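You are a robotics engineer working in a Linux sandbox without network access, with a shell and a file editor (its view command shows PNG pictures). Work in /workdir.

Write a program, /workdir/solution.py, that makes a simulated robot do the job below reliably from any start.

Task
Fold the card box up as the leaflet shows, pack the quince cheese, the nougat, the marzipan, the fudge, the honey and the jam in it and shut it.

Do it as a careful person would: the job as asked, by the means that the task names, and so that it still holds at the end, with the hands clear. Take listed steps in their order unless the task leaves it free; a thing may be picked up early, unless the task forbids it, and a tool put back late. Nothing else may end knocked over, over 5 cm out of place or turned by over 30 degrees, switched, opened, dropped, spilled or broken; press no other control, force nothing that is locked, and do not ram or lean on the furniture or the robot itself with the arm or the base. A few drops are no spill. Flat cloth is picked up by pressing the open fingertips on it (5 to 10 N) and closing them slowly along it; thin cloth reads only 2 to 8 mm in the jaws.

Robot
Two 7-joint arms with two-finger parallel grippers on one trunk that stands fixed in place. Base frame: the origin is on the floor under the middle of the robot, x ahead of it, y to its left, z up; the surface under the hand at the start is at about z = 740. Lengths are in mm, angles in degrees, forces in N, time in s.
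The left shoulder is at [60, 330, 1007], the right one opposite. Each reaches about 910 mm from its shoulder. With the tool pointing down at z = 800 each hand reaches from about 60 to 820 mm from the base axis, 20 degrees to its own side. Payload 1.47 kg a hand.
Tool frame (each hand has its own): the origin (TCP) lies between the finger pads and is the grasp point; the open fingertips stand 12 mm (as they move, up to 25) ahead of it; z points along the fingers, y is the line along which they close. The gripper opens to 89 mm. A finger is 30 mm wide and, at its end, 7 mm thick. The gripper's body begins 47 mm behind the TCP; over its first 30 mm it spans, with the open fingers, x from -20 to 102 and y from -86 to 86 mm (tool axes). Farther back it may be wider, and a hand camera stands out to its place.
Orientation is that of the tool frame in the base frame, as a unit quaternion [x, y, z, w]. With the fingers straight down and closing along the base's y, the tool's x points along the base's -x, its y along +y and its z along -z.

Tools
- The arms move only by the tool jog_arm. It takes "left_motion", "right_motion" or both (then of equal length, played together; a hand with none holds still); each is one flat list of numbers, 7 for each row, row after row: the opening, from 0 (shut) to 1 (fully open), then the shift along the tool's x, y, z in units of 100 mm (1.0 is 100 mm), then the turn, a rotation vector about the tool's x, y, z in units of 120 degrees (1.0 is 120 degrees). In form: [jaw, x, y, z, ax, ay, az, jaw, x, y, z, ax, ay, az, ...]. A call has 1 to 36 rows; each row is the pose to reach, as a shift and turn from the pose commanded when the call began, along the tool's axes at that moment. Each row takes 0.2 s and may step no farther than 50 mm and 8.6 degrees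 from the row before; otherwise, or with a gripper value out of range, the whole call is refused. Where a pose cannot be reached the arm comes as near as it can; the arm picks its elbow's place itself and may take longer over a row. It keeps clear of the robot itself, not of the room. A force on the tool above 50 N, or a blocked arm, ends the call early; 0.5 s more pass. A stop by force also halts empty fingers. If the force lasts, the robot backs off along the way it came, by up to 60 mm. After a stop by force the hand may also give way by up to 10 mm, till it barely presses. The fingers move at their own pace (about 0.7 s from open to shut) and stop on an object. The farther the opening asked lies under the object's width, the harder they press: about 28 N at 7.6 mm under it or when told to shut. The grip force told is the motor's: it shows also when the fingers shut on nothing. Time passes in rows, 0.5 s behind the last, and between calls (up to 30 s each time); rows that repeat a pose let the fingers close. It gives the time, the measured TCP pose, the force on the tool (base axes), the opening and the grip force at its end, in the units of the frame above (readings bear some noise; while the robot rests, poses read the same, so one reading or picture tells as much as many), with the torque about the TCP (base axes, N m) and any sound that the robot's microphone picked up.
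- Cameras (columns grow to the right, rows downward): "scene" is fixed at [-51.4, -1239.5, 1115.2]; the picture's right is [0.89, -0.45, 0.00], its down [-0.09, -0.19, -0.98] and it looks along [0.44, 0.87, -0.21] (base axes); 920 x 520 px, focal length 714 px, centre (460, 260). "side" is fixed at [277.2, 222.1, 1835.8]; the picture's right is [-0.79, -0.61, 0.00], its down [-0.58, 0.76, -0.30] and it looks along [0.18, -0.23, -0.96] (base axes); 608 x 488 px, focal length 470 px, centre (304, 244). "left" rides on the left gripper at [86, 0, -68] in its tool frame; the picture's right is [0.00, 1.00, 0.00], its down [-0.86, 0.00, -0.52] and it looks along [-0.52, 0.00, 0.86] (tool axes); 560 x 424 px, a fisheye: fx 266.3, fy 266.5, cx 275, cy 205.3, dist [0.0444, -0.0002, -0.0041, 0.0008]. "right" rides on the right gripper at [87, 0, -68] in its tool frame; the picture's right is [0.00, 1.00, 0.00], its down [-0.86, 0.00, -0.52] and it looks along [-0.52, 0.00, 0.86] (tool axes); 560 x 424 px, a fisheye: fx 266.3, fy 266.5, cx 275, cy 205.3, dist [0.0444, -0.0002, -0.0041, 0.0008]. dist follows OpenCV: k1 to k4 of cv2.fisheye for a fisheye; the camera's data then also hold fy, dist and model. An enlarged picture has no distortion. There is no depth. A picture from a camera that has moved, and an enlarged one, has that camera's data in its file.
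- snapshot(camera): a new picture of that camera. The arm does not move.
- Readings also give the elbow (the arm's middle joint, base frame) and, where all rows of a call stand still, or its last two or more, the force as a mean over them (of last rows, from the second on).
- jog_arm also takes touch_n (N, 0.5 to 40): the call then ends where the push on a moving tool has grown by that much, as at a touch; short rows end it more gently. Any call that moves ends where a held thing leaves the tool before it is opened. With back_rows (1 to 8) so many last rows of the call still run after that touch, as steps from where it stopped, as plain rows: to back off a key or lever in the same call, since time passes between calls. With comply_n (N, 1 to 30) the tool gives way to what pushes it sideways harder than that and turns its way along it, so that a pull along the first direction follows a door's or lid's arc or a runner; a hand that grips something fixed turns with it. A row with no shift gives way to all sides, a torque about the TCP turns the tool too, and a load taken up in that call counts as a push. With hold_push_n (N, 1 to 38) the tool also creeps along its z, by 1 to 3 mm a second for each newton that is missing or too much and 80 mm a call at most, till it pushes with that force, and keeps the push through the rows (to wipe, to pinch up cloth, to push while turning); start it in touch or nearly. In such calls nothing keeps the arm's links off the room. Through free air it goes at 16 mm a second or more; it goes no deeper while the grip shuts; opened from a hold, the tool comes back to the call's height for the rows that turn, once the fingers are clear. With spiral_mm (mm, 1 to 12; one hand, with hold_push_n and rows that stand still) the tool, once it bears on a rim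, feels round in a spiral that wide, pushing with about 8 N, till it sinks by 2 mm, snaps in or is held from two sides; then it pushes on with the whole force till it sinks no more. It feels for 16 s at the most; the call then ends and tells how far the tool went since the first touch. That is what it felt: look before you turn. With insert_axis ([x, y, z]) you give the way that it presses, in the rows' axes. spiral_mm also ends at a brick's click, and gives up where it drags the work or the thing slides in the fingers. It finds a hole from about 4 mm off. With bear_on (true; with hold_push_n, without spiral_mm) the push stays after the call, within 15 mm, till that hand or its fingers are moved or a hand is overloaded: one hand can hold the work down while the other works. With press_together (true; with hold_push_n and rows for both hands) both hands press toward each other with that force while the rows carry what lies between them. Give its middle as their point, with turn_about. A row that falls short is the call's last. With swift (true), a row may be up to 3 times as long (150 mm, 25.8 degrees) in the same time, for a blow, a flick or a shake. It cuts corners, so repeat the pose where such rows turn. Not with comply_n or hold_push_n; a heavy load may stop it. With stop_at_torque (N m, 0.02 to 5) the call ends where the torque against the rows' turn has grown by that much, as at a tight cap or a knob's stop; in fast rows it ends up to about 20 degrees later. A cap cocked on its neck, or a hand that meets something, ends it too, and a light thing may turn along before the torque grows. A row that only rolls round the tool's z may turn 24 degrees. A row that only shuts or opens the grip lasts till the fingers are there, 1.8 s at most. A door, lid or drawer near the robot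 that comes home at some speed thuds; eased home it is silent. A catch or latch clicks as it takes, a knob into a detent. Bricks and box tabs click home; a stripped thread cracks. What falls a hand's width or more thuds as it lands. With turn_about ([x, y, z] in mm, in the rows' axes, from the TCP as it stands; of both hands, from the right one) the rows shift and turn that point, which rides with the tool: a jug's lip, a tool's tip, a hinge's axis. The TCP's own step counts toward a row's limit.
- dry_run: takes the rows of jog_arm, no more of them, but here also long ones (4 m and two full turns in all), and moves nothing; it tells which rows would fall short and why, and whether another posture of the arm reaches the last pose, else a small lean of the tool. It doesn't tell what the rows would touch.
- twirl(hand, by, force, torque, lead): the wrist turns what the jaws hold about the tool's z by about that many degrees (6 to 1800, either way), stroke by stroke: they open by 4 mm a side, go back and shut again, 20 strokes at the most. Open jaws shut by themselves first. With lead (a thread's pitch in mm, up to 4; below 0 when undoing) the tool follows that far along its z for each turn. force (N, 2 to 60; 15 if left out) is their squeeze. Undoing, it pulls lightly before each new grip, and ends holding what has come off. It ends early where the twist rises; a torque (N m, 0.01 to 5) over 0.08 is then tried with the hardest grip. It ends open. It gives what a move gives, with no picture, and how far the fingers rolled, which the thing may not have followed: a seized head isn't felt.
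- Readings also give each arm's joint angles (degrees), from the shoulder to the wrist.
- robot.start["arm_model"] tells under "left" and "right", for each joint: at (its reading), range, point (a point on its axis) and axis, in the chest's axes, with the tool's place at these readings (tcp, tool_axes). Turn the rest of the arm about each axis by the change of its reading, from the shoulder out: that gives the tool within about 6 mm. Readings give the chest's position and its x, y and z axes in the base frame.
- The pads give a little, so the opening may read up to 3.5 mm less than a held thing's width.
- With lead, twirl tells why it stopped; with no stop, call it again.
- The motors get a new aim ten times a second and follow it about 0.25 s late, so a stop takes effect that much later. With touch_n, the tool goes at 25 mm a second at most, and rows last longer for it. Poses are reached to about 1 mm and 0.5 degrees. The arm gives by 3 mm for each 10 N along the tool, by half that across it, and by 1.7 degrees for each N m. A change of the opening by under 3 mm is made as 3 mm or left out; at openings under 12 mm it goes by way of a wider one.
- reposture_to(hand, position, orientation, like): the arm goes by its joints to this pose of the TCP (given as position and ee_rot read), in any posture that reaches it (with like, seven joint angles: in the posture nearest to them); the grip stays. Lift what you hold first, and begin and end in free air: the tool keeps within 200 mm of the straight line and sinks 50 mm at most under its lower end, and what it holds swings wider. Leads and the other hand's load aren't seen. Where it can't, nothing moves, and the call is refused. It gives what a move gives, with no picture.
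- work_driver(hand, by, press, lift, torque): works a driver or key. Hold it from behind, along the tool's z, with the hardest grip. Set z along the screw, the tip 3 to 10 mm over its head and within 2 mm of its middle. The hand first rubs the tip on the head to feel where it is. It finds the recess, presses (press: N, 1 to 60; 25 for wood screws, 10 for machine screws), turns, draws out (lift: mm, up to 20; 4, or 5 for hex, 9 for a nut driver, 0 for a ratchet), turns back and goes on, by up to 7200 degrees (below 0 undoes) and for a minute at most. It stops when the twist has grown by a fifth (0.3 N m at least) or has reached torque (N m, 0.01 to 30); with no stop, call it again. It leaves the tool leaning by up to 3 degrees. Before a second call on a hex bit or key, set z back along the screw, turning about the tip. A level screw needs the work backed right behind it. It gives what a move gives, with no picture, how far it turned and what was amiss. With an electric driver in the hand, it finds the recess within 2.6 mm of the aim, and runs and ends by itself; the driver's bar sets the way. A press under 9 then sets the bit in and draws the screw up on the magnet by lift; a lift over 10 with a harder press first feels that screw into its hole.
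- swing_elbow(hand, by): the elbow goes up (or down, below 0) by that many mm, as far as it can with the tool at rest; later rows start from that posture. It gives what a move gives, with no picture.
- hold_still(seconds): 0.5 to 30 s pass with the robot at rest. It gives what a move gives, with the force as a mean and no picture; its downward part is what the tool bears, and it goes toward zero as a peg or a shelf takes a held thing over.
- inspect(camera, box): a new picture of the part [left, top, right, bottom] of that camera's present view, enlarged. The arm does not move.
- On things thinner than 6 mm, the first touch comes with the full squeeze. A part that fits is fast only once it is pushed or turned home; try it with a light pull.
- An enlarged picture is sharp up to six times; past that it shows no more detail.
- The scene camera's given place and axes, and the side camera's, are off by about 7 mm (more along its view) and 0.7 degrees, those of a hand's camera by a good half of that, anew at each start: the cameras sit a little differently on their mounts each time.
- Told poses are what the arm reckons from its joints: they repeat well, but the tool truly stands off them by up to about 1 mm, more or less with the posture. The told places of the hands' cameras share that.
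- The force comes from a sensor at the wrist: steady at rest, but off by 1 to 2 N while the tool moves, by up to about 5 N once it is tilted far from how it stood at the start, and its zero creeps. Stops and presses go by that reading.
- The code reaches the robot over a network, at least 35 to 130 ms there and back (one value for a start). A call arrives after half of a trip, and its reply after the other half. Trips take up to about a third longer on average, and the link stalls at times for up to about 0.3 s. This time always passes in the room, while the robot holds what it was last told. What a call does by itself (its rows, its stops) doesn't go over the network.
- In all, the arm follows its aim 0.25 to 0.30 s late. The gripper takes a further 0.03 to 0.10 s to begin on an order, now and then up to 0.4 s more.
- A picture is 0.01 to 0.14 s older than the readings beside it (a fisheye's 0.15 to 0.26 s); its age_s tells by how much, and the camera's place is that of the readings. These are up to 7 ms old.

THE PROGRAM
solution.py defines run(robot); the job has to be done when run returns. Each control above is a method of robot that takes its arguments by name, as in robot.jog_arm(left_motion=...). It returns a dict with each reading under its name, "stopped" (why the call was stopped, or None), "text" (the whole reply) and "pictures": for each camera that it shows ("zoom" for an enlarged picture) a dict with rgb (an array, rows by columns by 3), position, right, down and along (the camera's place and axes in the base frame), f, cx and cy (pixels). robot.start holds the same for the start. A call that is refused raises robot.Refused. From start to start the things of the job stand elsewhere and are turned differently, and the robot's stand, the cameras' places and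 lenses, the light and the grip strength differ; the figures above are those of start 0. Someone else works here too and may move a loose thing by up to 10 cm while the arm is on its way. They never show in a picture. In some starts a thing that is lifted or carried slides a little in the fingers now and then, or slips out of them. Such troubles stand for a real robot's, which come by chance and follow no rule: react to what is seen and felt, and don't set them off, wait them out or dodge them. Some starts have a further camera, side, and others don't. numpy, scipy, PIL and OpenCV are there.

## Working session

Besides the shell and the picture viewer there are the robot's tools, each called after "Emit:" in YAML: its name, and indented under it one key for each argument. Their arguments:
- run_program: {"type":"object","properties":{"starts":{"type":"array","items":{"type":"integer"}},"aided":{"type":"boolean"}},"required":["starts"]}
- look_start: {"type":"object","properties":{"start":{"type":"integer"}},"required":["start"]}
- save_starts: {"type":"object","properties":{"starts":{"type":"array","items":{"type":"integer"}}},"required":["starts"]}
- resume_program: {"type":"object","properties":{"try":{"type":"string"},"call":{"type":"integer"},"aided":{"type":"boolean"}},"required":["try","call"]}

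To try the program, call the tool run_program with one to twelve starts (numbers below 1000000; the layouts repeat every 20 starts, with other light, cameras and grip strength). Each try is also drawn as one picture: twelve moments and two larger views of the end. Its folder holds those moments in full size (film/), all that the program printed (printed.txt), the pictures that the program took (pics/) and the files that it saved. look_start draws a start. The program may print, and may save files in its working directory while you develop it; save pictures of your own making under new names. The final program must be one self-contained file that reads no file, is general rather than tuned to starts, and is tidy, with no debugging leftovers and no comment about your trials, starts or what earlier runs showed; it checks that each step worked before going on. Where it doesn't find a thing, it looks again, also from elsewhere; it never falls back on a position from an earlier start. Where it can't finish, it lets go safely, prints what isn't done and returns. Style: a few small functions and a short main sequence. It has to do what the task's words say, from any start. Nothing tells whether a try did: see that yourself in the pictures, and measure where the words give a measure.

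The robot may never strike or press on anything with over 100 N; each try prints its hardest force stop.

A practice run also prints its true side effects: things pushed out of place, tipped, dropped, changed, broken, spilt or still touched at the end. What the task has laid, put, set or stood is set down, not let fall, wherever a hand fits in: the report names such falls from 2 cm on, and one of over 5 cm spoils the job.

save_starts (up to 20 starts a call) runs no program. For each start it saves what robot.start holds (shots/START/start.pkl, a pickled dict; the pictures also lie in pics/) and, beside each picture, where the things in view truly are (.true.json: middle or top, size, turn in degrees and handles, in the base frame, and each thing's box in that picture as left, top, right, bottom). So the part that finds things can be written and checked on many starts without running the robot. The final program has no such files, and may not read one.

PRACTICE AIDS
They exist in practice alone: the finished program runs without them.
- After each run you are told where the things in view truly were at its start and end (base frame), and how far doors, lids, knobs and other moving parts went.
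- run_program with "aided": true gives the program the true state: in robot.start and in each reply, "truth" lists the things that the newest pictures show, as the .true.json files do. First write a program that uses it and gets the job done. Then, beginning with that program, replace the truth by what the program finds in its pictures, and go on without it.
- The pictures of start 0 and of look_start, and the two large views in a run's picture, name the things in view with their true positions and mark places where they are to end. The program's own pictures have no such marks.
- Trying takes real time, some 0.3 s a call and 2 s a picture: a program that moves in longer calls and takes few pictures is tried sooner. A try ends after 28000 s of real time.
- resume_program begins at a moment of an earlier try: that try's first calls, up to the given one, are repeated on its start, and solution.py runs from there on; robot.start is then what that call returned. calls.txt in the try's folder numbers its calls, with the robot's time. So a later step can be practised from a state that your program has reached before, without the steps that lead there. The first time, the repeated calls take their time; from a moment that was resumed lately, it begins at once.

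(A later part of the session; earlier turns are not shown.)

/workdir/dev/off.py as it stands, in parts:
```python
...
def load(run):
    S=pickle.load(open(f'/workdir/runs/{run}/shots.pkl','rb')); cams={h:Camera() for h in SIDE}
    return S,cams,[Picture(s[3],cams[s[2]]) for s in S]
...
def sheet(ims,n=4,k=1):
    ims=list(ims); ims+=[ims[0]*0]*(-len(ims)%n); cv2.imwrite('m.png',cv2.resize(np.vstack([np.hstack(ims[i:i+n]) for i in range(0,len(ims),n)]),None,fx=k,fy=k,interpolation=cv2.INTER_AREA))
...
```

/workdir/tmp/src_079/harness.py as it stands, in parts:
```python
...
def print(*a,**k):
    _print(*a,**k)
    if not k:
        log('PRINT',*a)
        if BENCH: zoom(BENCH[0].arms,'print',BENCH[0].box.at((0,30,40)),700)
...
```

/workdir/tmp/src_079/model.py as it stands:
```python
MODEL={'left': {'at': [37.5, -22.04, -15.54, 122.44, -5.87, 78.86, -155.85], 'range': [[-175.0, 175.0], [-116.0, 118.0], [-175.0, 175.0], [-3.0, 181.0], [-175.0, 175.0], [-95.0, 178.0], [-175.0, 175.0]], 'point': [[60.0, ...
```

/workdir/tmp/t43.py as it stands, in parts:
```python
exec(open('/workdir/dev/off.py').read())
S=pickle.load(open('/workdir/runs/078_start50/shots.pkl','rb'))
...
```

```bash
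cd /workdir; dev/sum 079 8 | grep -vE "^#.*shut_lid|^[0-9]$" | cut -c1-330
```

```text
== 079_start36
SURVEY 0.94 box(522.5,-108.8,740.0)y6.1 err(0.7,1.7) 278.0 692.0 (-1.6,-0.9,3.7,-0.6,0.3,0.5) (-2.5,2.8,-1.7,0.2,-0.0,0.7)
#219 t418 fold_inner_wall:884 | (408,6)y1 fw=5 iw=8 wt=62 | L:F(-1,1,3)w0 R:F(-0,-2,1)w89 stopped in row 3 (right hand): the force on the tool passed its limit 
PRINT Interrupted: stopped in row 3 (right hand): the force on the tool passed its limit at 50 N (the readings are from after the stop); the commanded pose is now the measured one
PRINT The box is folded, packed and shut.
[0.65 Rs=86][0.67 Ls=77][0.64 Rfe=89][0.70 Lfe=83/83][0.68 wt=33/34][0.67 wt=73/66][0.73 wt=90/81 fw=130/90 iw=90/98][0.74 Rbe=96][0.77 Lbe=95][0.69 Rw=62][0.76 Lw=43][0.77 Lw=53][0.73 flap=134/100][0.64 bw=41 lid=5/6][0.82 bw=36 lid=6][0.78 Rw=90/88 Lw=90/88 bw=89 lid=90/89]
== 079_start45
SURVEY 0.98 box(449.9,11.7,740.0)y13.8 err(0.2,0.3) 236.0 692.0 (-2.8,-3.5,-0.4,-0.4,0.3,0.6) (2.5,-3.4,-4.6,-0.2,-0.4,-0.1)
PRINT Interrupted: stopped in row 2 (right hand): the held thing left the tool; the commanded pose is now the measured one
PRINT The box is folded, packed and shut.
[0.89 Rs=87][0.79 Ls=86][0.85 Rfe=84][0.92 Lfe=84/83][0.90 wt=76/66][0.73 wt=90/81 fw=152/90 iw=90/98][0.95 Rbe=95][0.98 Lbe=94][0.95 Rw=61][0.96 Lw=59][0.94 flap=124/96][0.91 bw=42 lid=4/6][0.86 bw=36 lid=7][0.96 Rw=89/88 Lw=90/88 bw=91 lid=88/89]
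== 079_start54
SURVEY 0.98 box(431.3,-94.6,740.0)y12.8 err(0.8,0.4) 182.0 626.0 (-0.7,-3.7,-2.0,0.1,-0.1,0.4) (-0.2,1.3,-4.9,-0.0,-0.1,0.3)
PRINT Interrupted: stopped in row 13 (right hand): the held thing left the tool; the commanded pose is now the measured one
PRINT The box is folded, packed and shut.
[0.88 Rs=86][0.80 Ls=85][0.86 Rfe=83/82][0.90 Lfe=90/83][0.90 wt=72/66][0.79 wt=90/81 fw=91/90 iw=90/98][0.96 Rbe=95][0.97 Lbe=93][0.96 Rw=62][0.96 Lw=59][0.97 flap=132/98][0.78 bw=42 lid=4/6][0.88 bw=38 lid=6][0.97 Rw=90/88 Lw=90/88 bw=91 lid=88/88]
== 079_start55
SURVEY 0.88 box(449.6,-32.6,740.0)y26.8 err(0.2,1.7) 278.0 728.0 (3.8,-0.3,13.8,0.2,0.1,-0.2) (1.2,0.0,6.4,0.0,0.5,0.3)
PRINT The box is folded, packed and shut.
[0.71 Rs=86][0.69 Ls=79][0.73 Rfe=87][0.76 Lfe=81/82][0.71 wt=76/65][0.73 wt=90/81 fw=91/90 iw=90/98][0.82 Rbe=95][0.83 Lbe=94][0.79 Rw=61][0.75 Lw=51][0.75 flap=156/98][0.77 bw=42 lid=4/6][0.93 bw=36 lid=7][0.91 Rw=90/88 Lw=90/88 bw=91 lid=89/89]
== 079_start60
SURVEY 0.83 box(565.9,-107.4,740.0)y28.2 err(-0.2,-0.6) 374.0 866.0 (-0.3,1.6,-5.1,0.1,0.0,-0.2) (-0.9,0.8,-8.0,-0.2,-0.3,-0.2)
#219 t418 fold_inner_wall:884 | (496,5)y-1 fw=8 iw=9 wt=64 | L:e(0,1,2)F(-2,2,4)w0 R:F(-0,-2,1)w87 stopped in row 3 (right hand): the force on the tool passed its limit 
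PRINT Interrupted: stopped in row 3 (right hand): the force on the tool passed its limit at 50 N (the readings are from after the stop); the commanded pose is now the measured one
PRINT Interrupted: stopped in row 2 (left hand): the held thing left the tool; the commanded pose is now the measured one
PRINT Interrupted: stopped in row 20 (left hand): the held thing left the tool; the commanded pose is now the measured one
PRINT Interrupted: a pose is out of reach
#599 t1149 rest:615 | (478,20)y-91  | L:F(0,-1,-1)w0 R:w55  right hand out of reach, approached as far as the arm can: row 2 (row 2: the arm is stretched; short by 12.0 mm and 0.0 degrees)
[0.72 Rs=84][0.72 Ls=79][0.69 Rfe=98][0.68 Lfe=80/55][0.67 wt=34/33][0.67 wt=72/65][0.76 wt=90/81 fw=90/90 iw=90/98][0.76 Rbe=92][0.80 Lbe=95][0.72 Rw=62][0.75 Lw=50][0.68 flap=103/97][0.53 bw=42 lid=4/6][0.72 bw=36 lid=6]
== 079_start61
SURVEY 0.98 box(431.1,-59.4,740.0)y-3.3 err(0.8,0.4) 236.0 680.0 (1.3,0.4,-0.4,-0.2,0.5,-0.0) (-4.5,1.7,-3.6,0.1,-0.2,-0.5)
PRINT The box is folded, packed and shut.
[0.88 Rs=86][0.81 Ls=86][0.87 Rfe=85/82][0.90 Lfe=76][0.89 wt=78/66][0.76 wt=90/81 fw=91/90 iw=90/98][0.93 Rbe=95][0.96 Lbe=95/97][0.96 Rw=65][0.95 Lw=66][0.95 flap=140/98][0.81 bw=43 lid=2/6][0.84 bw=36 lid=7][0.94 Rw=90/88 Lw=90/88 bw=91 lid=88/89]
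== 079_start66
SURVEY 0.97 box(516.5,-27.3,740.0)y-3.1 err(-0.5,0.3) 326.0 734.0 (2.5,0.2,9.5,-0.4,0.1,-0.1) (-2.1,1.8,2.4,0.2,0.0,-0.1)
PRINT Interrupted: the fudge was not gripped squarely
PRINT Interrupted: stopped in row 5 (left hand): the held thing left the tool; the commanded pose is now the measured one
PRINT The box is folded, packed and shut.
[0.73 Rs=86][0.70 Ls=78][0.72 Rfe=83/83][0.75 Lfe=85/81][0.73 wt=71/67][0.76 wt=90/82 fw=121/90 iw=90/97][0.79 Rbe=95][0.82 Lbe=95][0.74 Rw=61][0.75 Lw=54][0.73 flap=125/98][0.69 bw=40 lid=6/6][0.71 bw=35 lid=10][0.79 Rw=90/88 Lw=90/88 bw=86 lid=73/89]
== 079_start73
SURVEY 0.99 box(417.3,-41.6,740.0)y7.6 err(-0.2,0.6) 236.0 608.0 (3.4,1.1,1.0,-0.2,0.0,0.6) (1.4,2.1,-1.5,0.2,-0.1,-0.1)
PRINT Interrupted: the quince cheese was not gripped squarely
PRINT The box is folded, packed and shut.
[0.90 Rs=86][0.84 Ls=86][0.89 Rfe=87][0.91 Lfe=80/55][0.90 wt=71/65][0.78 wt=90/81 fw=93/90 iw=90/98][0.95 Rbe=95][0.98 Lbe=95][0.96 Rw=60][0.96 Lw=61][0.97 flap=125/97][0.84 bw=41 lid=4/6][0.73 bw=34 lid=10][0.82 Rw=90/88 Lw=90/88 bw=86 lid=72/89]
== 079_start77
SURVEY 0.98 box(496.2,33.2,740.0)y-14.2 err(0.4,2.0) 284.0 686.0 (-2.1,-0.3,4.6,-0.2,0.0,0.1) (6.3,2.9,5.3,-0.2,-0.1,0.0)
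PRINT The box is folded, packed and shut.
[0.73 Rs=87][0.68 Ls=79][0.70 Rfe=92][0.76 Lfe=88][0.72 wt=71/64][0.78 wt=90/82 fw=92/90 iw=90/97][0.79 Rbe=93][0.83 Lbe=95][0.81 Rw=67][0.80 Lw=56][0.81 flap=131/98][0.72 bw=41 lid=5/6][0.91 bw=35 lid=7][0.84 Rw=90/88 Lw=90/88 bw=91 lid=70/89]
== 079_start78
SURVEY 0.96 box(369.7,-184.5,740.0)y6.1 err(0.3,0.4) -52.0 566.0 (1.0,-1.9,-2.4,-0.5,0.0,-0.0) (-0.1,-1.0,17.1,-0.1,0.3,-0.4)
#77 t143 pick:1135 | (370,-184)y6  | L:w46 j4=175 R:w0 
#78 t145 pick:1137 | (370,-184)y6  | L:w29 j4=175 R:w0 
PRINT Interrupted: stopped in row 2 (left hand): the held thing left the tool; the commanded pose is now the measured one
PRINT The box is folded, packed and shut.
[0.87 Rs=87][0.79 Ls=86][0.85 Rfe=90/82][0.90 Lfe=92/83][0.90 wt=73/67][0.78 wt=90/81 fw=93/90 iw=90/98][0.93 Rbe=95][0.95 Lbe=95][0.95 Rw=61][0.95 Lw=59][0.96 flap=141/97][0.84 bw=42 lid=3/6][0.78 bw=34 lid=10][0.96 Rw=90/88 Lw=90/88 bw=87 lid=73/89]
```

```bash
cd /workdir; tail -16 runs/079_start60/log.txt | cut -c1-330; grep -A24 -E "^#59[56] " runs/079_start60/full.txt | grep -E "^#|position|joint angles|reach" | cut -c1-250; echo; grep -B3 -A3 "j4=175" runs/079_start78/log.txt | cut -c1-200
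```

```text
SWEETS #585  nou(518,29)y0e(1,-1)-1 mar(521,79)y0e(-2,-1)-1 jam(440,-40)y0e(-0,0) fud(444,83)y176e(-1,-0)+3 qui(523,-28)y0e(-0,-1)-1 hon(442,19)y0e(-0,-1)
#586 t1128 rest:615 | (478,20)y-91  | L:w0 R:w0 
#587 t1133 rest:616 T | (478,20)y-91  | L:w0 R:w0 
LOOK #591 0.72 box(477.6,21.9,740.5)y-90.7 err(1.9,0.4) bw=36 lid=6
#592 t1138 shut_lid:1310 T | (478,20)y-91  | L:F(-0,-0,-1)w0 R:w0 
#593 t1140 shut_lid:1310 T | (478,20)y-91  | L:w0 R:w0 
#594 t1142 shut_lid:1311 | (478,20)y-91  | L:w55 R:F(0,1,1)w55  left hand out of reach, approached as far as the arm can: row 5 (row 5: the arm is stretched; short by 12.0 mm and 2.0 degrees)
PRINT Interrupted: a pose is out of reach
#596 t1144 rest:615 | (478,20)y-91  | L:e(-2,0,-1)F(-0,-1,-1)w55 R:w55 
#598 t1148 rest:616 | (478,20)y-91  | L:F(0,-2,-1)w0 R:w55 
#598 t1148 rest:616 T | (478,20)y-91  | L:F(0,-2,-1)w0 R:w55 
#599 t1149 rest:615 | (478,20)y-91  | L:F(0,-1,-1)w0 R:w55  right hand out of reach, approached as far as the arm can: row 2 (row 2: the arm is stretched; short by 12.0 mm and 0.0 degrees)
PRINT Stopped, because a pose is out of reach. Not done: shutting the box
#601 t1150 rest:615 | (478,20)y-91  | L:w0 R:e(-1,-0,-2)w55 
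#603 t1154 rest:616 | (478,20)y-91  | L:w0 R:w0 
#603 t1154 rest:616 T | (478,20)y-91  | L:w0 R:w0 
#595 inspect 2.00 times; it has an f, cx and cy of its own
#596 jog_arm time_s: 1143.6
left_position: [710.0, 194.9, 889.7]
left_joint angles: [-10.3, 76.1, 27.2, 23.7, 23.5, 100.8, 60.1]
right_position: [715.7, -151.6, 854.4]
right_joint angles: [-5.4, 80.0, 20.4, 22.2, 31.8, 97.0, 59.1]
chest position: [-0.0, -0.0, 1007.0]
#597 reposture_to time_s: 1146.3
left_position: [477.4, 250.5, 1015.4]

SWEETS #75  nou(294,295)y172e(-1,0)-1
GRASP nougat left yaw172 w30 lean0 slack16 aside0 room82 awk-69 (-25,485,0)
#76 t141 pick:1134 | (370,-184)y6  | L:w46 R:w0 
#77 t143 pick:1135 | (370,-184)y6  | L:w46 j4=175 R:w0 
#78 t145 pick:1137 | (370,-184)y6  | L:w29 j4=175 R:w0 
#79 t146 carry:1150 | (370,-184)y6  | L:w29 R:w0 
#80 t149 carry:1150 | (370,-184)y6  | L:w29 R:w0 
#81 t151 carry:1150 | (370,-184)y6  | L:w29 R:w0 stopped in row 2 (left hand): the force on the tool changed by as much
```

```bash
cd /workdir; cat > tmp/t44.py <<'E'
exec(open('/workdir/dev/off.py').read())
ims=[]
for run in sys.argv[1:]:
    st=pickle.load(open(f'/workdir/runs/{run}/states.pkl','rb')); s=st[min(st)]
    r=s['room']; im=np.dstack([np.clip(r,0,255),(r>0)*120,np.clip(-r,0,255)//2]).astype(np.uint8)
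    x0=470-750
    for x,c in ((s['near'],(0,255,255)),(s['far'],(255,255,255))): im[int((x-x0)/6)]=c
    im=cv2.resize(im[::-1,::-1],None,fx=1.5,fy=1.5); cv2.putText(im,run[-7:],(5,15),0,.5,(255,255,255)); ims.append(im)
sheet(ims,4)
E
python3 tmp/t44.py 079_start78 079_start60 079_start54 079_start36 079_start73 079_start55 078_start43 078_start50
```

```text
(no output)
```

View /workdir/tmp/m.png

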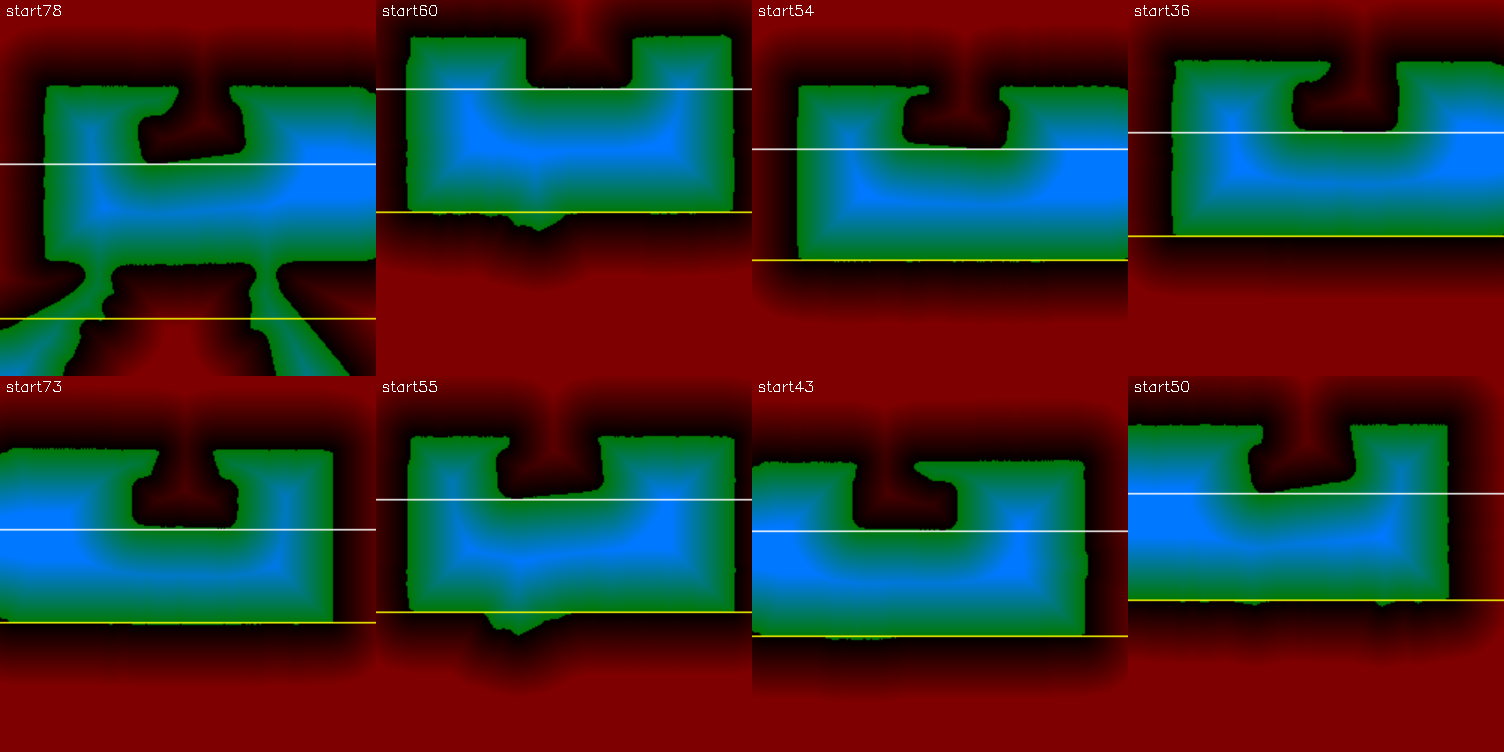

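```bash
cd /workdir; cat dev/fake2.py | head -60; python3 - <<'E'
exec(open('/workdir/src/model.py').read())
import numpy as np
m=MODEL['left']; print({k:np.round(v,1).tolist() for k,v in m.items()})
E
```

```text
"""Offline kinematic robot: replays the survey of run 058, then trusts the program. Reports reach, joint limits and hand clearance."""
exec(open('/workdir/dev/off.py').read()); exec(open('/workdir/src/model.py').read())
sys.path.insert(0,'/workdir/dev'); from kin import fk
from scipy.spatial import cKDTree
import traceback,json
def bx(x,y,z,d=8):
    g=np.stack(np.meshgrid(*[np.linspace(a,b,int((b-a)/d)+2) for a,b in (x,y,z)],indexing='ij'),-1)
    m=np.ones(g.shape[:3],bool); m[1:-1,1:-1,1:-1]=False; return g[m]
SH={}
def shape(w):
    k=round(w/10)
    if k not in SH:
        w=min(88,k*10); t=finger_reach(w); P={'finger':bx((-15,15),(-w/2-14,w/2+14),(t-50,t)),'link':bx((-20,20),(-max(55,w/2+42),max(55,w/2+42)),(-77,-35)),'cam':bx((62,104),(-22,22),(-95,-52)),'camarm':bx((30,75),(-15,15),(-140,-85)),
         'body':bx((-37,37),(-55,55),(-165,-60)),'block':bx((-58,-35),(-25,25),(-145,-95)),'wrist':bx((-42,42),(-42,42),(-290,-165))}
        SH[k]=np.vstack(list(P.values())),sum(([k]*len(v) for k,v in P.items()),[])
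    return SH[k]
def ik(m,q,p,R,n=6):
    q=np.array(q,float); lo,hi=np.array(m['range']).T
    for _ in range(n):
        t,S,ax,pt=fk(m,q); e=np.r_[(p-[0,0,1007]-t)/300,Rotation.from_matrix(R@S.T).as_rotvec()]
        if abs(e).max()<1e-3: break
        J=np.vstack([np.cross(ax,t-pt).T/300,ax.T]); d=np.degrees(J.T@np.linalg.solve(J@J.T+1e-3*np.eye(6),e)); q=np.clip(q+d*min(1,20/abs(d).max()),lo,hi)
    t,S,ax,pt=fk(m,q); return q,np.linalg.norm(p-[0,0,1007]-t)+np.degrees(Rotation.from_matrix(R@S.T).magnitude())
def caller():
    st=[f for f in traceback.extract_stack() if f.filename=='<string>' and f.name not in ('go','travel','wait','rise','bend','<module>','<lambda>')]
    return f'{st[-1].name}:{st[-1].lineno}'
class Fake:
    class Refused(Exception): pass
    def __init__(s,n):
        s.start=pickle.load(open(f'/workdir/shots/{n}/start.pkl','rb')); s.r=dict(s.start); s.r['text']=''; s.r['stopped']=None; s.said={}; s.far=999; s.grip=None
    def say(s,kind,v,txt):
        k=(caller(),kind)
        if v<s.said.get(k,(1e9,))[0]: s.said[k]=v,txt
    def put(s,h,p,R,w,q=None):
        q,e=ik(s.start['arm_model'][h],s.r[h+'_joint angles'] if q is None else q,p,R,6 if q is None else 60)
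        s.r.update({h+'_position':list(p),h+'_ee_rot':list(Rotation.from_matrix(R).as_quat()),h+'_gripper_width':w,h+'_joint angles':list(q)})
        if e>4: s.say(h+' reach',-e,f'{p} q={q}')
        if abs(q[6])>168 or q[3]<25 or q[3]>176 or abs(q[5])<10: s.say(h+' limit',-abs(q[6]),f'{p} q={q}')
    def hands(s): return [(np.array(s.r[h+'_position']),Rotation.from_quat(s.r[h+'_ee_rot']).as_matrix(),s.r[h+'_gripper_width']) for h in SIDE]
    def clear(s):
        H=s.hands(); P=[shape(w)[0]@R.T+p for p,R,w in H]
        for h,pts,x in zip(SIDE,P,H):
            d=(s.far+(pts[:,2]-740)*.55-pts[:,0])[(pts[:,2]<1020)&(abs(pts[:,1]-50)<250)]
            if len(d) and d.min()<12: s.say(h+' leaflet',d.min(),'')
        if np.linalg.norm(H[0][0]-H[1][0])>330: return
        d,i=cKDTree(P[0]).query(P[1],distance_upper_bound=30); k=d.argmin()
        if d[k]<25: s.say('clear',d[k],f'L.{shape(H[0][2])[1][i[k]]} R.{shape(H[1][2])[1][k]}')
    def jog_arm(s,touch_n=None,**k):
        H=dict(zip(SIDE,s.hands())); M={h:np.reshape(k[h+'_motion'],(-1,7)) for h in SIDE if h+'_motion' in k}; n=len(list(M.values())[0]); assert 1<=n<=36
        for h,m in M.items():
            assert np.linalg.norm(np.diff(np.vstack([m[0]*0,m])[:,1:4],axis=0),axis=1).max()<=.5
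        for i in range(n):
            for h,m in M.items():
                p,R,_=H[h]; s.put(h,p+R@m[i,1:4]*100,R@turned(m[i,4:]*120),m[i,0]*OPEN)
            if i%2==0 or i==n-1: s.clear()
        s.r['time_s']+=n*.2+.6; c=caller().split(':')[0]; r=dict(s.r)
        if c=='press_tabs': r['text']='click, click'
        if c=='feel_table': s.r['right_position'][2]=768.3; r['stopped']='force'
        for h in M:
            if c in ('take_front','pick','carry','raise_lid') and n>=1: s.r[h+'_gripper_force']=r[h+'_gripper_force']=20; r[h+'_gripper_width']=max(3,r[h+'_gripper_width']+1)Traceback (most recent call last):
  File "<stdin>", line 3, in <module>
    return _wrapfunc(a, 'round', decimals=decimals, out=out)
    return _wrapit(obj, method, *args, **kwds)
    result = getattr(arr, method)(*args, **kwds)
numpy._core._exceptions._UFuncOutputCastingError: Cannot cast ufunc 'multiply' output from dtype('float64') to dtype('bool') with casting rule 'same_kind'
```

```bash
cd /workdir; wc -l src/*.py; cat dev/mk; cat src/a_arms.py
```

```text
   258 src/a_arms.py
   309 src/b_vision.py
   136 src/c_bench.py
   322 src/d_fold.py
   342 src/e_pack.py
     4 src/exp.py
   110 src/harness.py
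     1 src/model.py
     1 src/state.py
  1483 total
#!/bin/bash
# mk [exp|dev|final]
cd /workdir; case ${1:-dev} in exp) cat src/[a-e]_*.py src/model.py src/harness.py src/state.py src/exp.py;; dev) cat src/[a-e]_*.py src/model.py src/harness.py;; final) cat src/[a-e]_*.py;; esac > solution.py; python3 -m py_compile solution.py
"""Fold the card box, pack the six sweets and shut the lid.

Places on the box are (u, v, z): u across it, v from its middle toward the lid, z over the table.
"""
import re
from contextlib import suppress
from dataclasses import dataclass, field, replace
from itertools import product

import cv2
import numpy as np
from scipy.optimize import least_squares
from scipy.spatial.transform import Rotation

U, V, Z = np.eye(3)
SIDE = {'left': 1, 'right': -1}
OPEN = 88.9
NO_PUSH = np.zeros(3)
POINTING_DOWN = np.diag([-1.0, 1.0, -1.0])


class Failed(Exception):
    """A step did not work."""


# ---------------------------------------------------------------- geometry

def vec(*parts):
    return np.array(parts, float)


def cos_sin(degrees):
    return np.cos(np.radians(degrees)), np.sin(np.radians(degrees))


def turned(rotvec):
    return Rotation.from_rotvec(rotvec, degrees=True).as_matrix()


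def arc(out, degrees):
    """The level direction `out`, swung up by that angle."""
    c, s = cos_sin(degrees)
    return out * c + Z * s


def finger_reach(opening):
    """How far the fingertips stand ahead of the TCP."""
    return np.sqrt(55 ** 2 - (opening / 2 - 9) ** 2) - 30


@dataclass
class Pose:
    """A hand's place, axes and opening, and the force that it is to exert there."""
    p: np.ndarray
    axes: np.ndarray
    opening: float
    push: np.ndarray = field(default_factory=NO_PUSH.copy)

    def shifted(self, by):
        return replace(self, p=self.p + by, push=NO_PUSH)

    def toward(self, other, part):
        turn = Rotation.from_matrix(self.axes.T @ other.axes).as_rotvec(degrees=True)
        return Pose(self.p + (other.p - self.p) * part, self.axes @ turned(turn * part),
                    self.opening + (other.opening - self.opening) * part)


@dataclass
class Frame:
    """A place on the table and a heading; for the box also the angles of its creases, for a sweet its size."""
    origin: np.ndarray
    yaw: float = 0.0
    folds: dict = field(default_factory=dict)
    size: tuple = ()

    @property
    def axes(self):
        return turned(Z * self.yaw)

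    def at(self, points):
        return self.origin + np.asarray(points, float) @ self.axes.T

    def local(self, points):
        return (points - self.origin) @ self.axes

    def gap(self, points, length, width, radius=0):
        """How far these points are outside a rectangle with round corners, seen from above; below 0 inside."""
        beyond = abs(self.local(points)[..., :2]) - (length / 2 - radius, width / 2 - radius)
        return np.linalg.norm(np.maximum(beyond, 0), axis=-1) + np.minimum(beyond.max(axis=-1), 0) - radius

    def folded(self, folds):
        return replace(self, folds={**self.folds, **folds})

    def toward(self, other, part):
        return replace(self, origin=self.origin + (other.origin - self.origin) * part,
                       yaw=self.yaw + (other.yaw - self.yaw) * part)

    def pose(self, tip, yaw=0, lean=(0, 0), opening=0, pad=(0, 0, 0), push=NO_PUSH):
        """Fingertips at `tip`, or with `pad` only the finger on that side; the hand leans toward +u, +v."""
        axes = self.axes @ turned([-lean[1], lean[0], 0]) @ turned(Z * yaw) @ POINTING_DOWN
        finger = np.sign(axes[:, 1] @ self.axes @ pad)
        offset = vec(0, finger * opening / 2, finger_reach(opening))
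        return Pose(self.at(tip) - axes @ offset, axes, opening, self.axes @ push)


# ---------------------------------------------------------------- arms

def other_hand(hand):
    return 'left' if hand == 'right' else 'right'


def shoulder(hand):
    return vec(60, 330 * SIDE[hand])


def shoulder_angle(hand, pose):
    ahead, aside = (pose.p - 250 * pose.axes[:, 2])[:2] - shoulder(hand)
    return np.degrees(np.arctan2(-SIDE[hand] * aside, ahead))


def wrist_angle(hand, pose):
    """About what the last joint reads in this pose; it ends at 175 degrees either way."""
    yaw = np.degrees(np.arctan2(pose.axes[1, 0] + pose.axes[0, 1], pose.axes[0, 0] - pose.axes[1, 1])) + 180
    return (shoulder_angle(hand, pose) + SIDE[hand] * yaw) % 360 - 180


class Arms:
    """Moves the hands through poses in the base frame, allowing for the arms' give."""

    def __init__(self, robot):
        self.robot = robot
        self.reading = robot.start
        self.model = robot.start['arm_model']
        self.sent = {hand: self.measured(hand) for hand in SIDE}
        self.aim = dict(self.sent)
        self.clicks = 0

    def measured(self, hand):
        axes = Rotation.from_quat(self.reading[hand + '_ee_rot']).as_matrix()
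        return Pose(vec(*self.reading[hand + '_position']), axes, self.reading[hand + '_gripper_width'])

    def force(self, hand):
        return vec(*self.reading[hand + '_ft_force'])

    def holds(self, hand):
        opening, force = self.reading[hand + '_gripper_width'], self.reading[hand + '_gripper_force']
        return opening > 1.5 and (force > 3 or opening > self.sent[hand].opening + 2)

    def give(self, hand, push):
        """How far the arm yields when it exerts this force."""
        model = self.model[hand]
        turns = np.subtract(self.reading[hand + '_joint angles'], model['at'])
        axes, shift, joints = np.eye(3), np.zeros(3), []
        for axis, point, turn in zip(np.array(model['axis']), np.array(model['point']), turns):
            joints.append((axes @ axis, axes @ point + shift))
            step = turned(axis * turn)
            axes, shift = axes @ step, shift + axes @ (point - step @ point)
        tcp = axes @ model['tcp'] + shift
        levers = np.array([np.cross(axis, tcp - point) for axis, point in joints])
        return 1e-6 * levers.T @ levers @ push + push * min(0.26, 8.8 / (np.linalg.norm(push) + 1e-9))

    def rows(self, ways, speed):
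        """Cuts the hands' ways, played together, into rows that hold a pose for each hand."""
        rows = [dict(self.sent)]
        for i in range(max(map(len, ways.values()))):
            start, end, count = rows[-1], dict(rows[-1]), 1
            for hand, way in ways.items():
                self.aim[hand] = pose = way[min(i, len(way) - 1)]
                end[hand] = pose.shifted(self.give(hand, pose.push))
                turn = np.degrees(Rotation.from_matrix(start[hand].axes.T @ pose.axes).magnitude())
                count = max(count, np.linalg.norm(end[hand].p - start[hand].p) / (0.2 * speed), turn / 8.4)
            count = int(np.ceil(count - 1e-6))
            rows += [{hand: start[hand].toward(end[hand], k / count) for hand in SIDE} for k in range(1, count + 1)]
        return rows[1:]

    def motion(self, hand, rows):
        base, numbers = self.sent[hand], []
        for pose in (row[hand] for row in rows):
            turn = Rotation.from_matrix(base.axes.T @ pose.axes).as_rotvec(degrees=True)
            numbers += [np.clip(pose.opening / OPEN, 0, 1), *(pose.p - base.p) @ base.axes / 100, *turn / 120]
        return [float(number) for number in numbers]

    def go(self, ways, speed=200, touch=None, carrying=False):
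        """Moves each named hand through its pose or poses. With `touch` (N), tells whether it met something."""
        rows = self.rows({hand: way if isinstance(way, list) else [way] for hand, way in ways.items()}, speed)
        hands = list(ways)
        while rows:
            part = rows[:36]
            orders = {hand + '_motion': self.motion(hand, part) for hand in hands}
            self.note(self.robot.jog_arm(**orders, **({'touch_n': touch} if touch else {})))
            stopped = self.reading['stopped'] or ''
            if not stopped and 'out of reach' not in self.reading['text']:
                self.sent, rows = dict(part[-1]), rows[36:]
                continue
            self.sent = {hand: self.stopped_at(hand, part[-1][hand].opening) for hand in SIDE}
            if 'left the tool' in stopped and not carrying:
                rows, hands = rows[int(re.search(r'row (\d+)', stopped)[1]) - 1:], list(SIDE)
                rows = [{hand: self.sent[hand].toward(rows[0][hand], 0.5) for hand in SIDE}] + rows
                continue
            self.aim = {hand: replace(self.sent[hand], push=self.aim[hand].push * Z * 0.6) for hand in SIDE}
            if touch and 'changed by' in stopped:
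                return True
            raise Failed(stopped or 'a pose is out of reach')
        return False

    def stopped_at(self, hand, opening):
        """The pose that the robot commands after a stop; a pressing hand still presses a little."""
        pose = replace(self.measured(hand), opening=opening)
        return pose.shifted(self.give(hand, -self.force(hand)) * self.presses(hand))

    def presses(self, hand):
        return self.aim[hand].push[2] < -8

    def note(self, reading):
        self.reading = reading
        self.clicks += reading['text'].count('click')

    def travel(self, hand, pose):
        """Goes through free air to this pose, elbow up, and sets the opening there."""
        like = [shoulder_angle(hand, pose), 0, 0, 120, 0, 60, np.clip(wrist_angle(hand, pose), -170, 170)]
        try:
            self.reading = self.robot.reposture_to(
                hand=hand, position=pose.p.tolist(), orientation=Rotation.from_matrix(pose.axes).as_quat().tolist(),
                like=[float(angle) for angle in like])
        except self.robot.Refused as refusal:
            raise Failed(str(refusal))
        there = self.measured(hand) if self.reading['stopped'] else pose
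        self.sent[hand] = self.aim[hand] = replace(there, opening=self.sent[hand].opening)
        if self.reading['stopped']:
            raise Failed(self.reading['stopped'])
        if abs(self.measured(hand).opening - pose.opening) > 4:
            self.go({hand: pose})

    def swing(self, hand, pose):
        """A way to this pose that keeps off the shoulder and turns the way round that the wrist allows."""
        start = self.sent[hand]
        turn = SIDE[hand] * (wrist_angle(hand, pose) - shoulder_angle(hand, pose)
                             - wrist_angle(hand, start) + shoulder_angle(hand, start))
        unturned = replace(pose, axes=turned(-Z * turn) @ pose.axes)
        way = []
        for part in (0.2, 0.4, 0.6, 0.8):
            step = start.toward(unturned, part)
            out = vec(*step.p[:2] - shoulder(hand), 0)
            way.append(Pose(step.p + out * max(0, 245 / np.linalg.norm(out) - 1),
                            turned(Z * turn * part) @ step.axes, step.opening))
        return way + [pose]

    def wait(self, seconds):
        self.note(self.robot.hold_still(seconds=seconds))

    def rise(self, hand, z):
        """Stops pushing, lets go of what the hand holds and goes straight up."""
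        pose = self.aim[hand].shifted(0)
        way = [pose]
        if self.holds(hand):
            pose = replace(pose, opening=min(OPEN, self.measured(hand).opening + 14))
            way += [pose] * 4
        self.go({hand: way + [pose.shifted(Z * max(1, z - pose.p[2]))]})
```

```bash
cd /workdir; cat src/c_bench.py
```

```text
# ---------------------------------------------------------------- the bench

MAP_STEP = 6
# Each hand's views of the table: fingertip place (x, y toward its own side, z) and yaw.
SURVEY = [(330, 430, 310, 40), (330, 130, 310, -10), (480, 120, 280, 90), (470, 150, 280, 180),
          (440, 40, 110, 270), (470, 250, 280, 270)]


class Bench:
    """The arms, and what their cameras have seen of the table, the box and the sweets."""

    def __init__(self, robot):
        self.arms = Arms(robot)
        self.cameras = {hand: Camera() for hand in SIDE}
        self.box = Frame(vec(470, -20, 740))
        self.sweets, self.packed, self.fallen = {}, set(), set()
        self.map = grid(self.box.origin, 750, MAP_STEP)
        self.room = self.near = self.far = None

    def place(self, x, y, yaw=0):
        return Frame(vec(x, y, self.box.origin[2]), yaw)

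    @property
    def folding_place(self):
        """The near panels lie well on the table or stand well out over it; flush with its edge they can't be lifted."""
        x = min(max(430, self.near + 115), self.far - 200)
        return self.place(max(x, self.near + 180) if x > self.near + 170 else min(x, self.near + 120), 0)

    @property
    def creasing_place(self):
        return self.place(self.folding_place.origin[0], -110)

    @property
    def packing_place(self):
        return self.place(max(min(max(400, self.near + 105), self.far - 285), self.near + 80), 20, -90)

    def picture(self, hand):
        self.arms.wait(0.5)
        return Picture(self.arms.robot.snapshot(camera=hand)['pictures'][hand], self.cameras[hand])

    def rest(self, hand, aside=250, z=250):
        """Takes the hand up and out to its own side, shut, with its camera on the box."""
        place = self.place(min(self.box.origin[0], 500), SIDE[hand] * aside)
        pose = place.pose(Z * z, SIDE[hand] * 270)
        if np.linalg.norm(pose.p - self.arms.aim[hand].p) > 5:
            self.arms.rise(hand, place.origin[2] + 150)
            self.arms.travel(hand, pose)

    def withdraw(self, *place):
        """Rests both hands; the one that holds the card down goes last."""
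        first, last = sorted(SIDE, key=lambda hand: -self.arms.aim[hand].push[2])
        if self.arms.presses(last) and self.arms.force(last)[2] < 8:
            self.arms.go({last: self.arms.aim[last]})
        self.rest(first, *place)
        self.rest(last, *place)

    def tour(self, shift=0):
        """Pictures of the whole table."""
        pictures = []
        self.withdraw()
        for hand, side in SIDE.items():
            for x, y, z, yaw in SURVEY:
                if z > 250 or not self.box.folds:
                    self.arms.travel(hand, self.place(x - shift, side * (y + shift), side * yaw).pose(Z * z))
                    pictures.append(self.picture(hand))
            self.rest(hand)
        return pictures

    def note_sweets(self, pictures, *names):
        """Keeps the best sighting in these pictures of each named sweet, or of all; returns the names seen."""
        best = {}
        for picture in pictures:
            for name, (score, frame) in spot_sweets(picture, self.box, self.fallen).items():
                if name in (names or SWEETS) and score > best.get(name, 0):
                    best[name], self.sweets[name] = score, frame
        return set(best)

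    def survey(self):
        """Finds the blank, the sweets and the free table, and learns how the cameras sit."""
        for shift in (0, 30, -30):
            pictures = self.tour(shift)
            rough = search_card(pictures[1::len(SURVEY)], self.box, 260, 64)
            self.box, share = fit_card(pictures, rough, cameras=list(self.cameras.values()))
            if share > 0.6 and self.note_sweets(pictures) == set(SWEETS):
                return self.map_table(pictures)
        raise Failed('the blank and the six sweets were not all found')

    def map_table(self, pictures):
        """Works out each place's distance from the table's edges and the leaflet, and where these stand."""
        faces = card_faces(self.box)
        views = [sample(picture.table | picture.covered(faces), picture.pixels(self.map)) for picture in pictures]
        top = cv2.morphologyEx((np.max(views, axis=0) > 0.5).astype(np.uint8), cv2.MORPH_OPEN, disc(2))
        labels = cv2.connectedComponents(cv2.morphologyEx(top, cv2.MORPH_CLOSE, disc(8)))[1]
        top = (labels == np.bincount(labels[labels > 0]).argmax()).astype(np.uint8)
        inside, outside = (cv2.distanceTransform(mask, cv2.DIST_L2, 5) for mask in (top, 1 - top))
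        self.room = MAP_STEP * (inside - outside)
        x, y = self.map[:, 0, 0], self.map[0, :, 1]
        self.near = np.median(x[top.argmax(axis=0)[top.any(axis=0)]])
        self.far = x[top[:, abs(y - 60) < 260].mean(axis=1) > 0.97].max()

    def room_at(self, points):
        return sample(self.room, (points - self.map[0, 0])[None, :, 1::-1] / MAP_STEP, -99)[0]

    def look(self, creases=(), expected=None):
        """Rests the hands and measures where the box is and how far these creases are folded."""
        for place in ((250, 250), (200, 330), (330, 300)):
            self.withdraw(*place)
            pictures = [self.picture(hand) for hand in SIDE]
            guesses = [self.box] + ([replace(expected, folds=self.box.folds)] if expected else [])
            box, share = max((self.measure(pictures, guess, creases) for guess in guesses), key=lambda fit: fit[1])
            if share > 0.45:
                self.box = box
                return
        raise Failed('the box was not found')

    def measure(self, pictures, guess, creases):
        box = search_card(pictures, guess, 150, 48)
        for crease in list(creases) * min(2, len(creases)):
            box = box.folded({crease: likeliest_fold(pictures, box, crease)})
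        return fit_card(pictures, box, loose=list(creases))

    def attempt(self, action, done, creases=(), goal=None):
        """Acts and looks till `done(box)`. The action should leave `creases` at their angles, or the box at `goal`."""
        for _ in range(6):
            try:
                action(self.arms, self.box)
            except Failed as failure:
                print('Interrupted:', failure)
            self.box = self.box.folded(dict(creases))
            self.look(creases, goal)
            if done(self.box):
                self.box = self.box.folded(dict(creases))
                return
        raise Failed('a step did not work in six tries')
```

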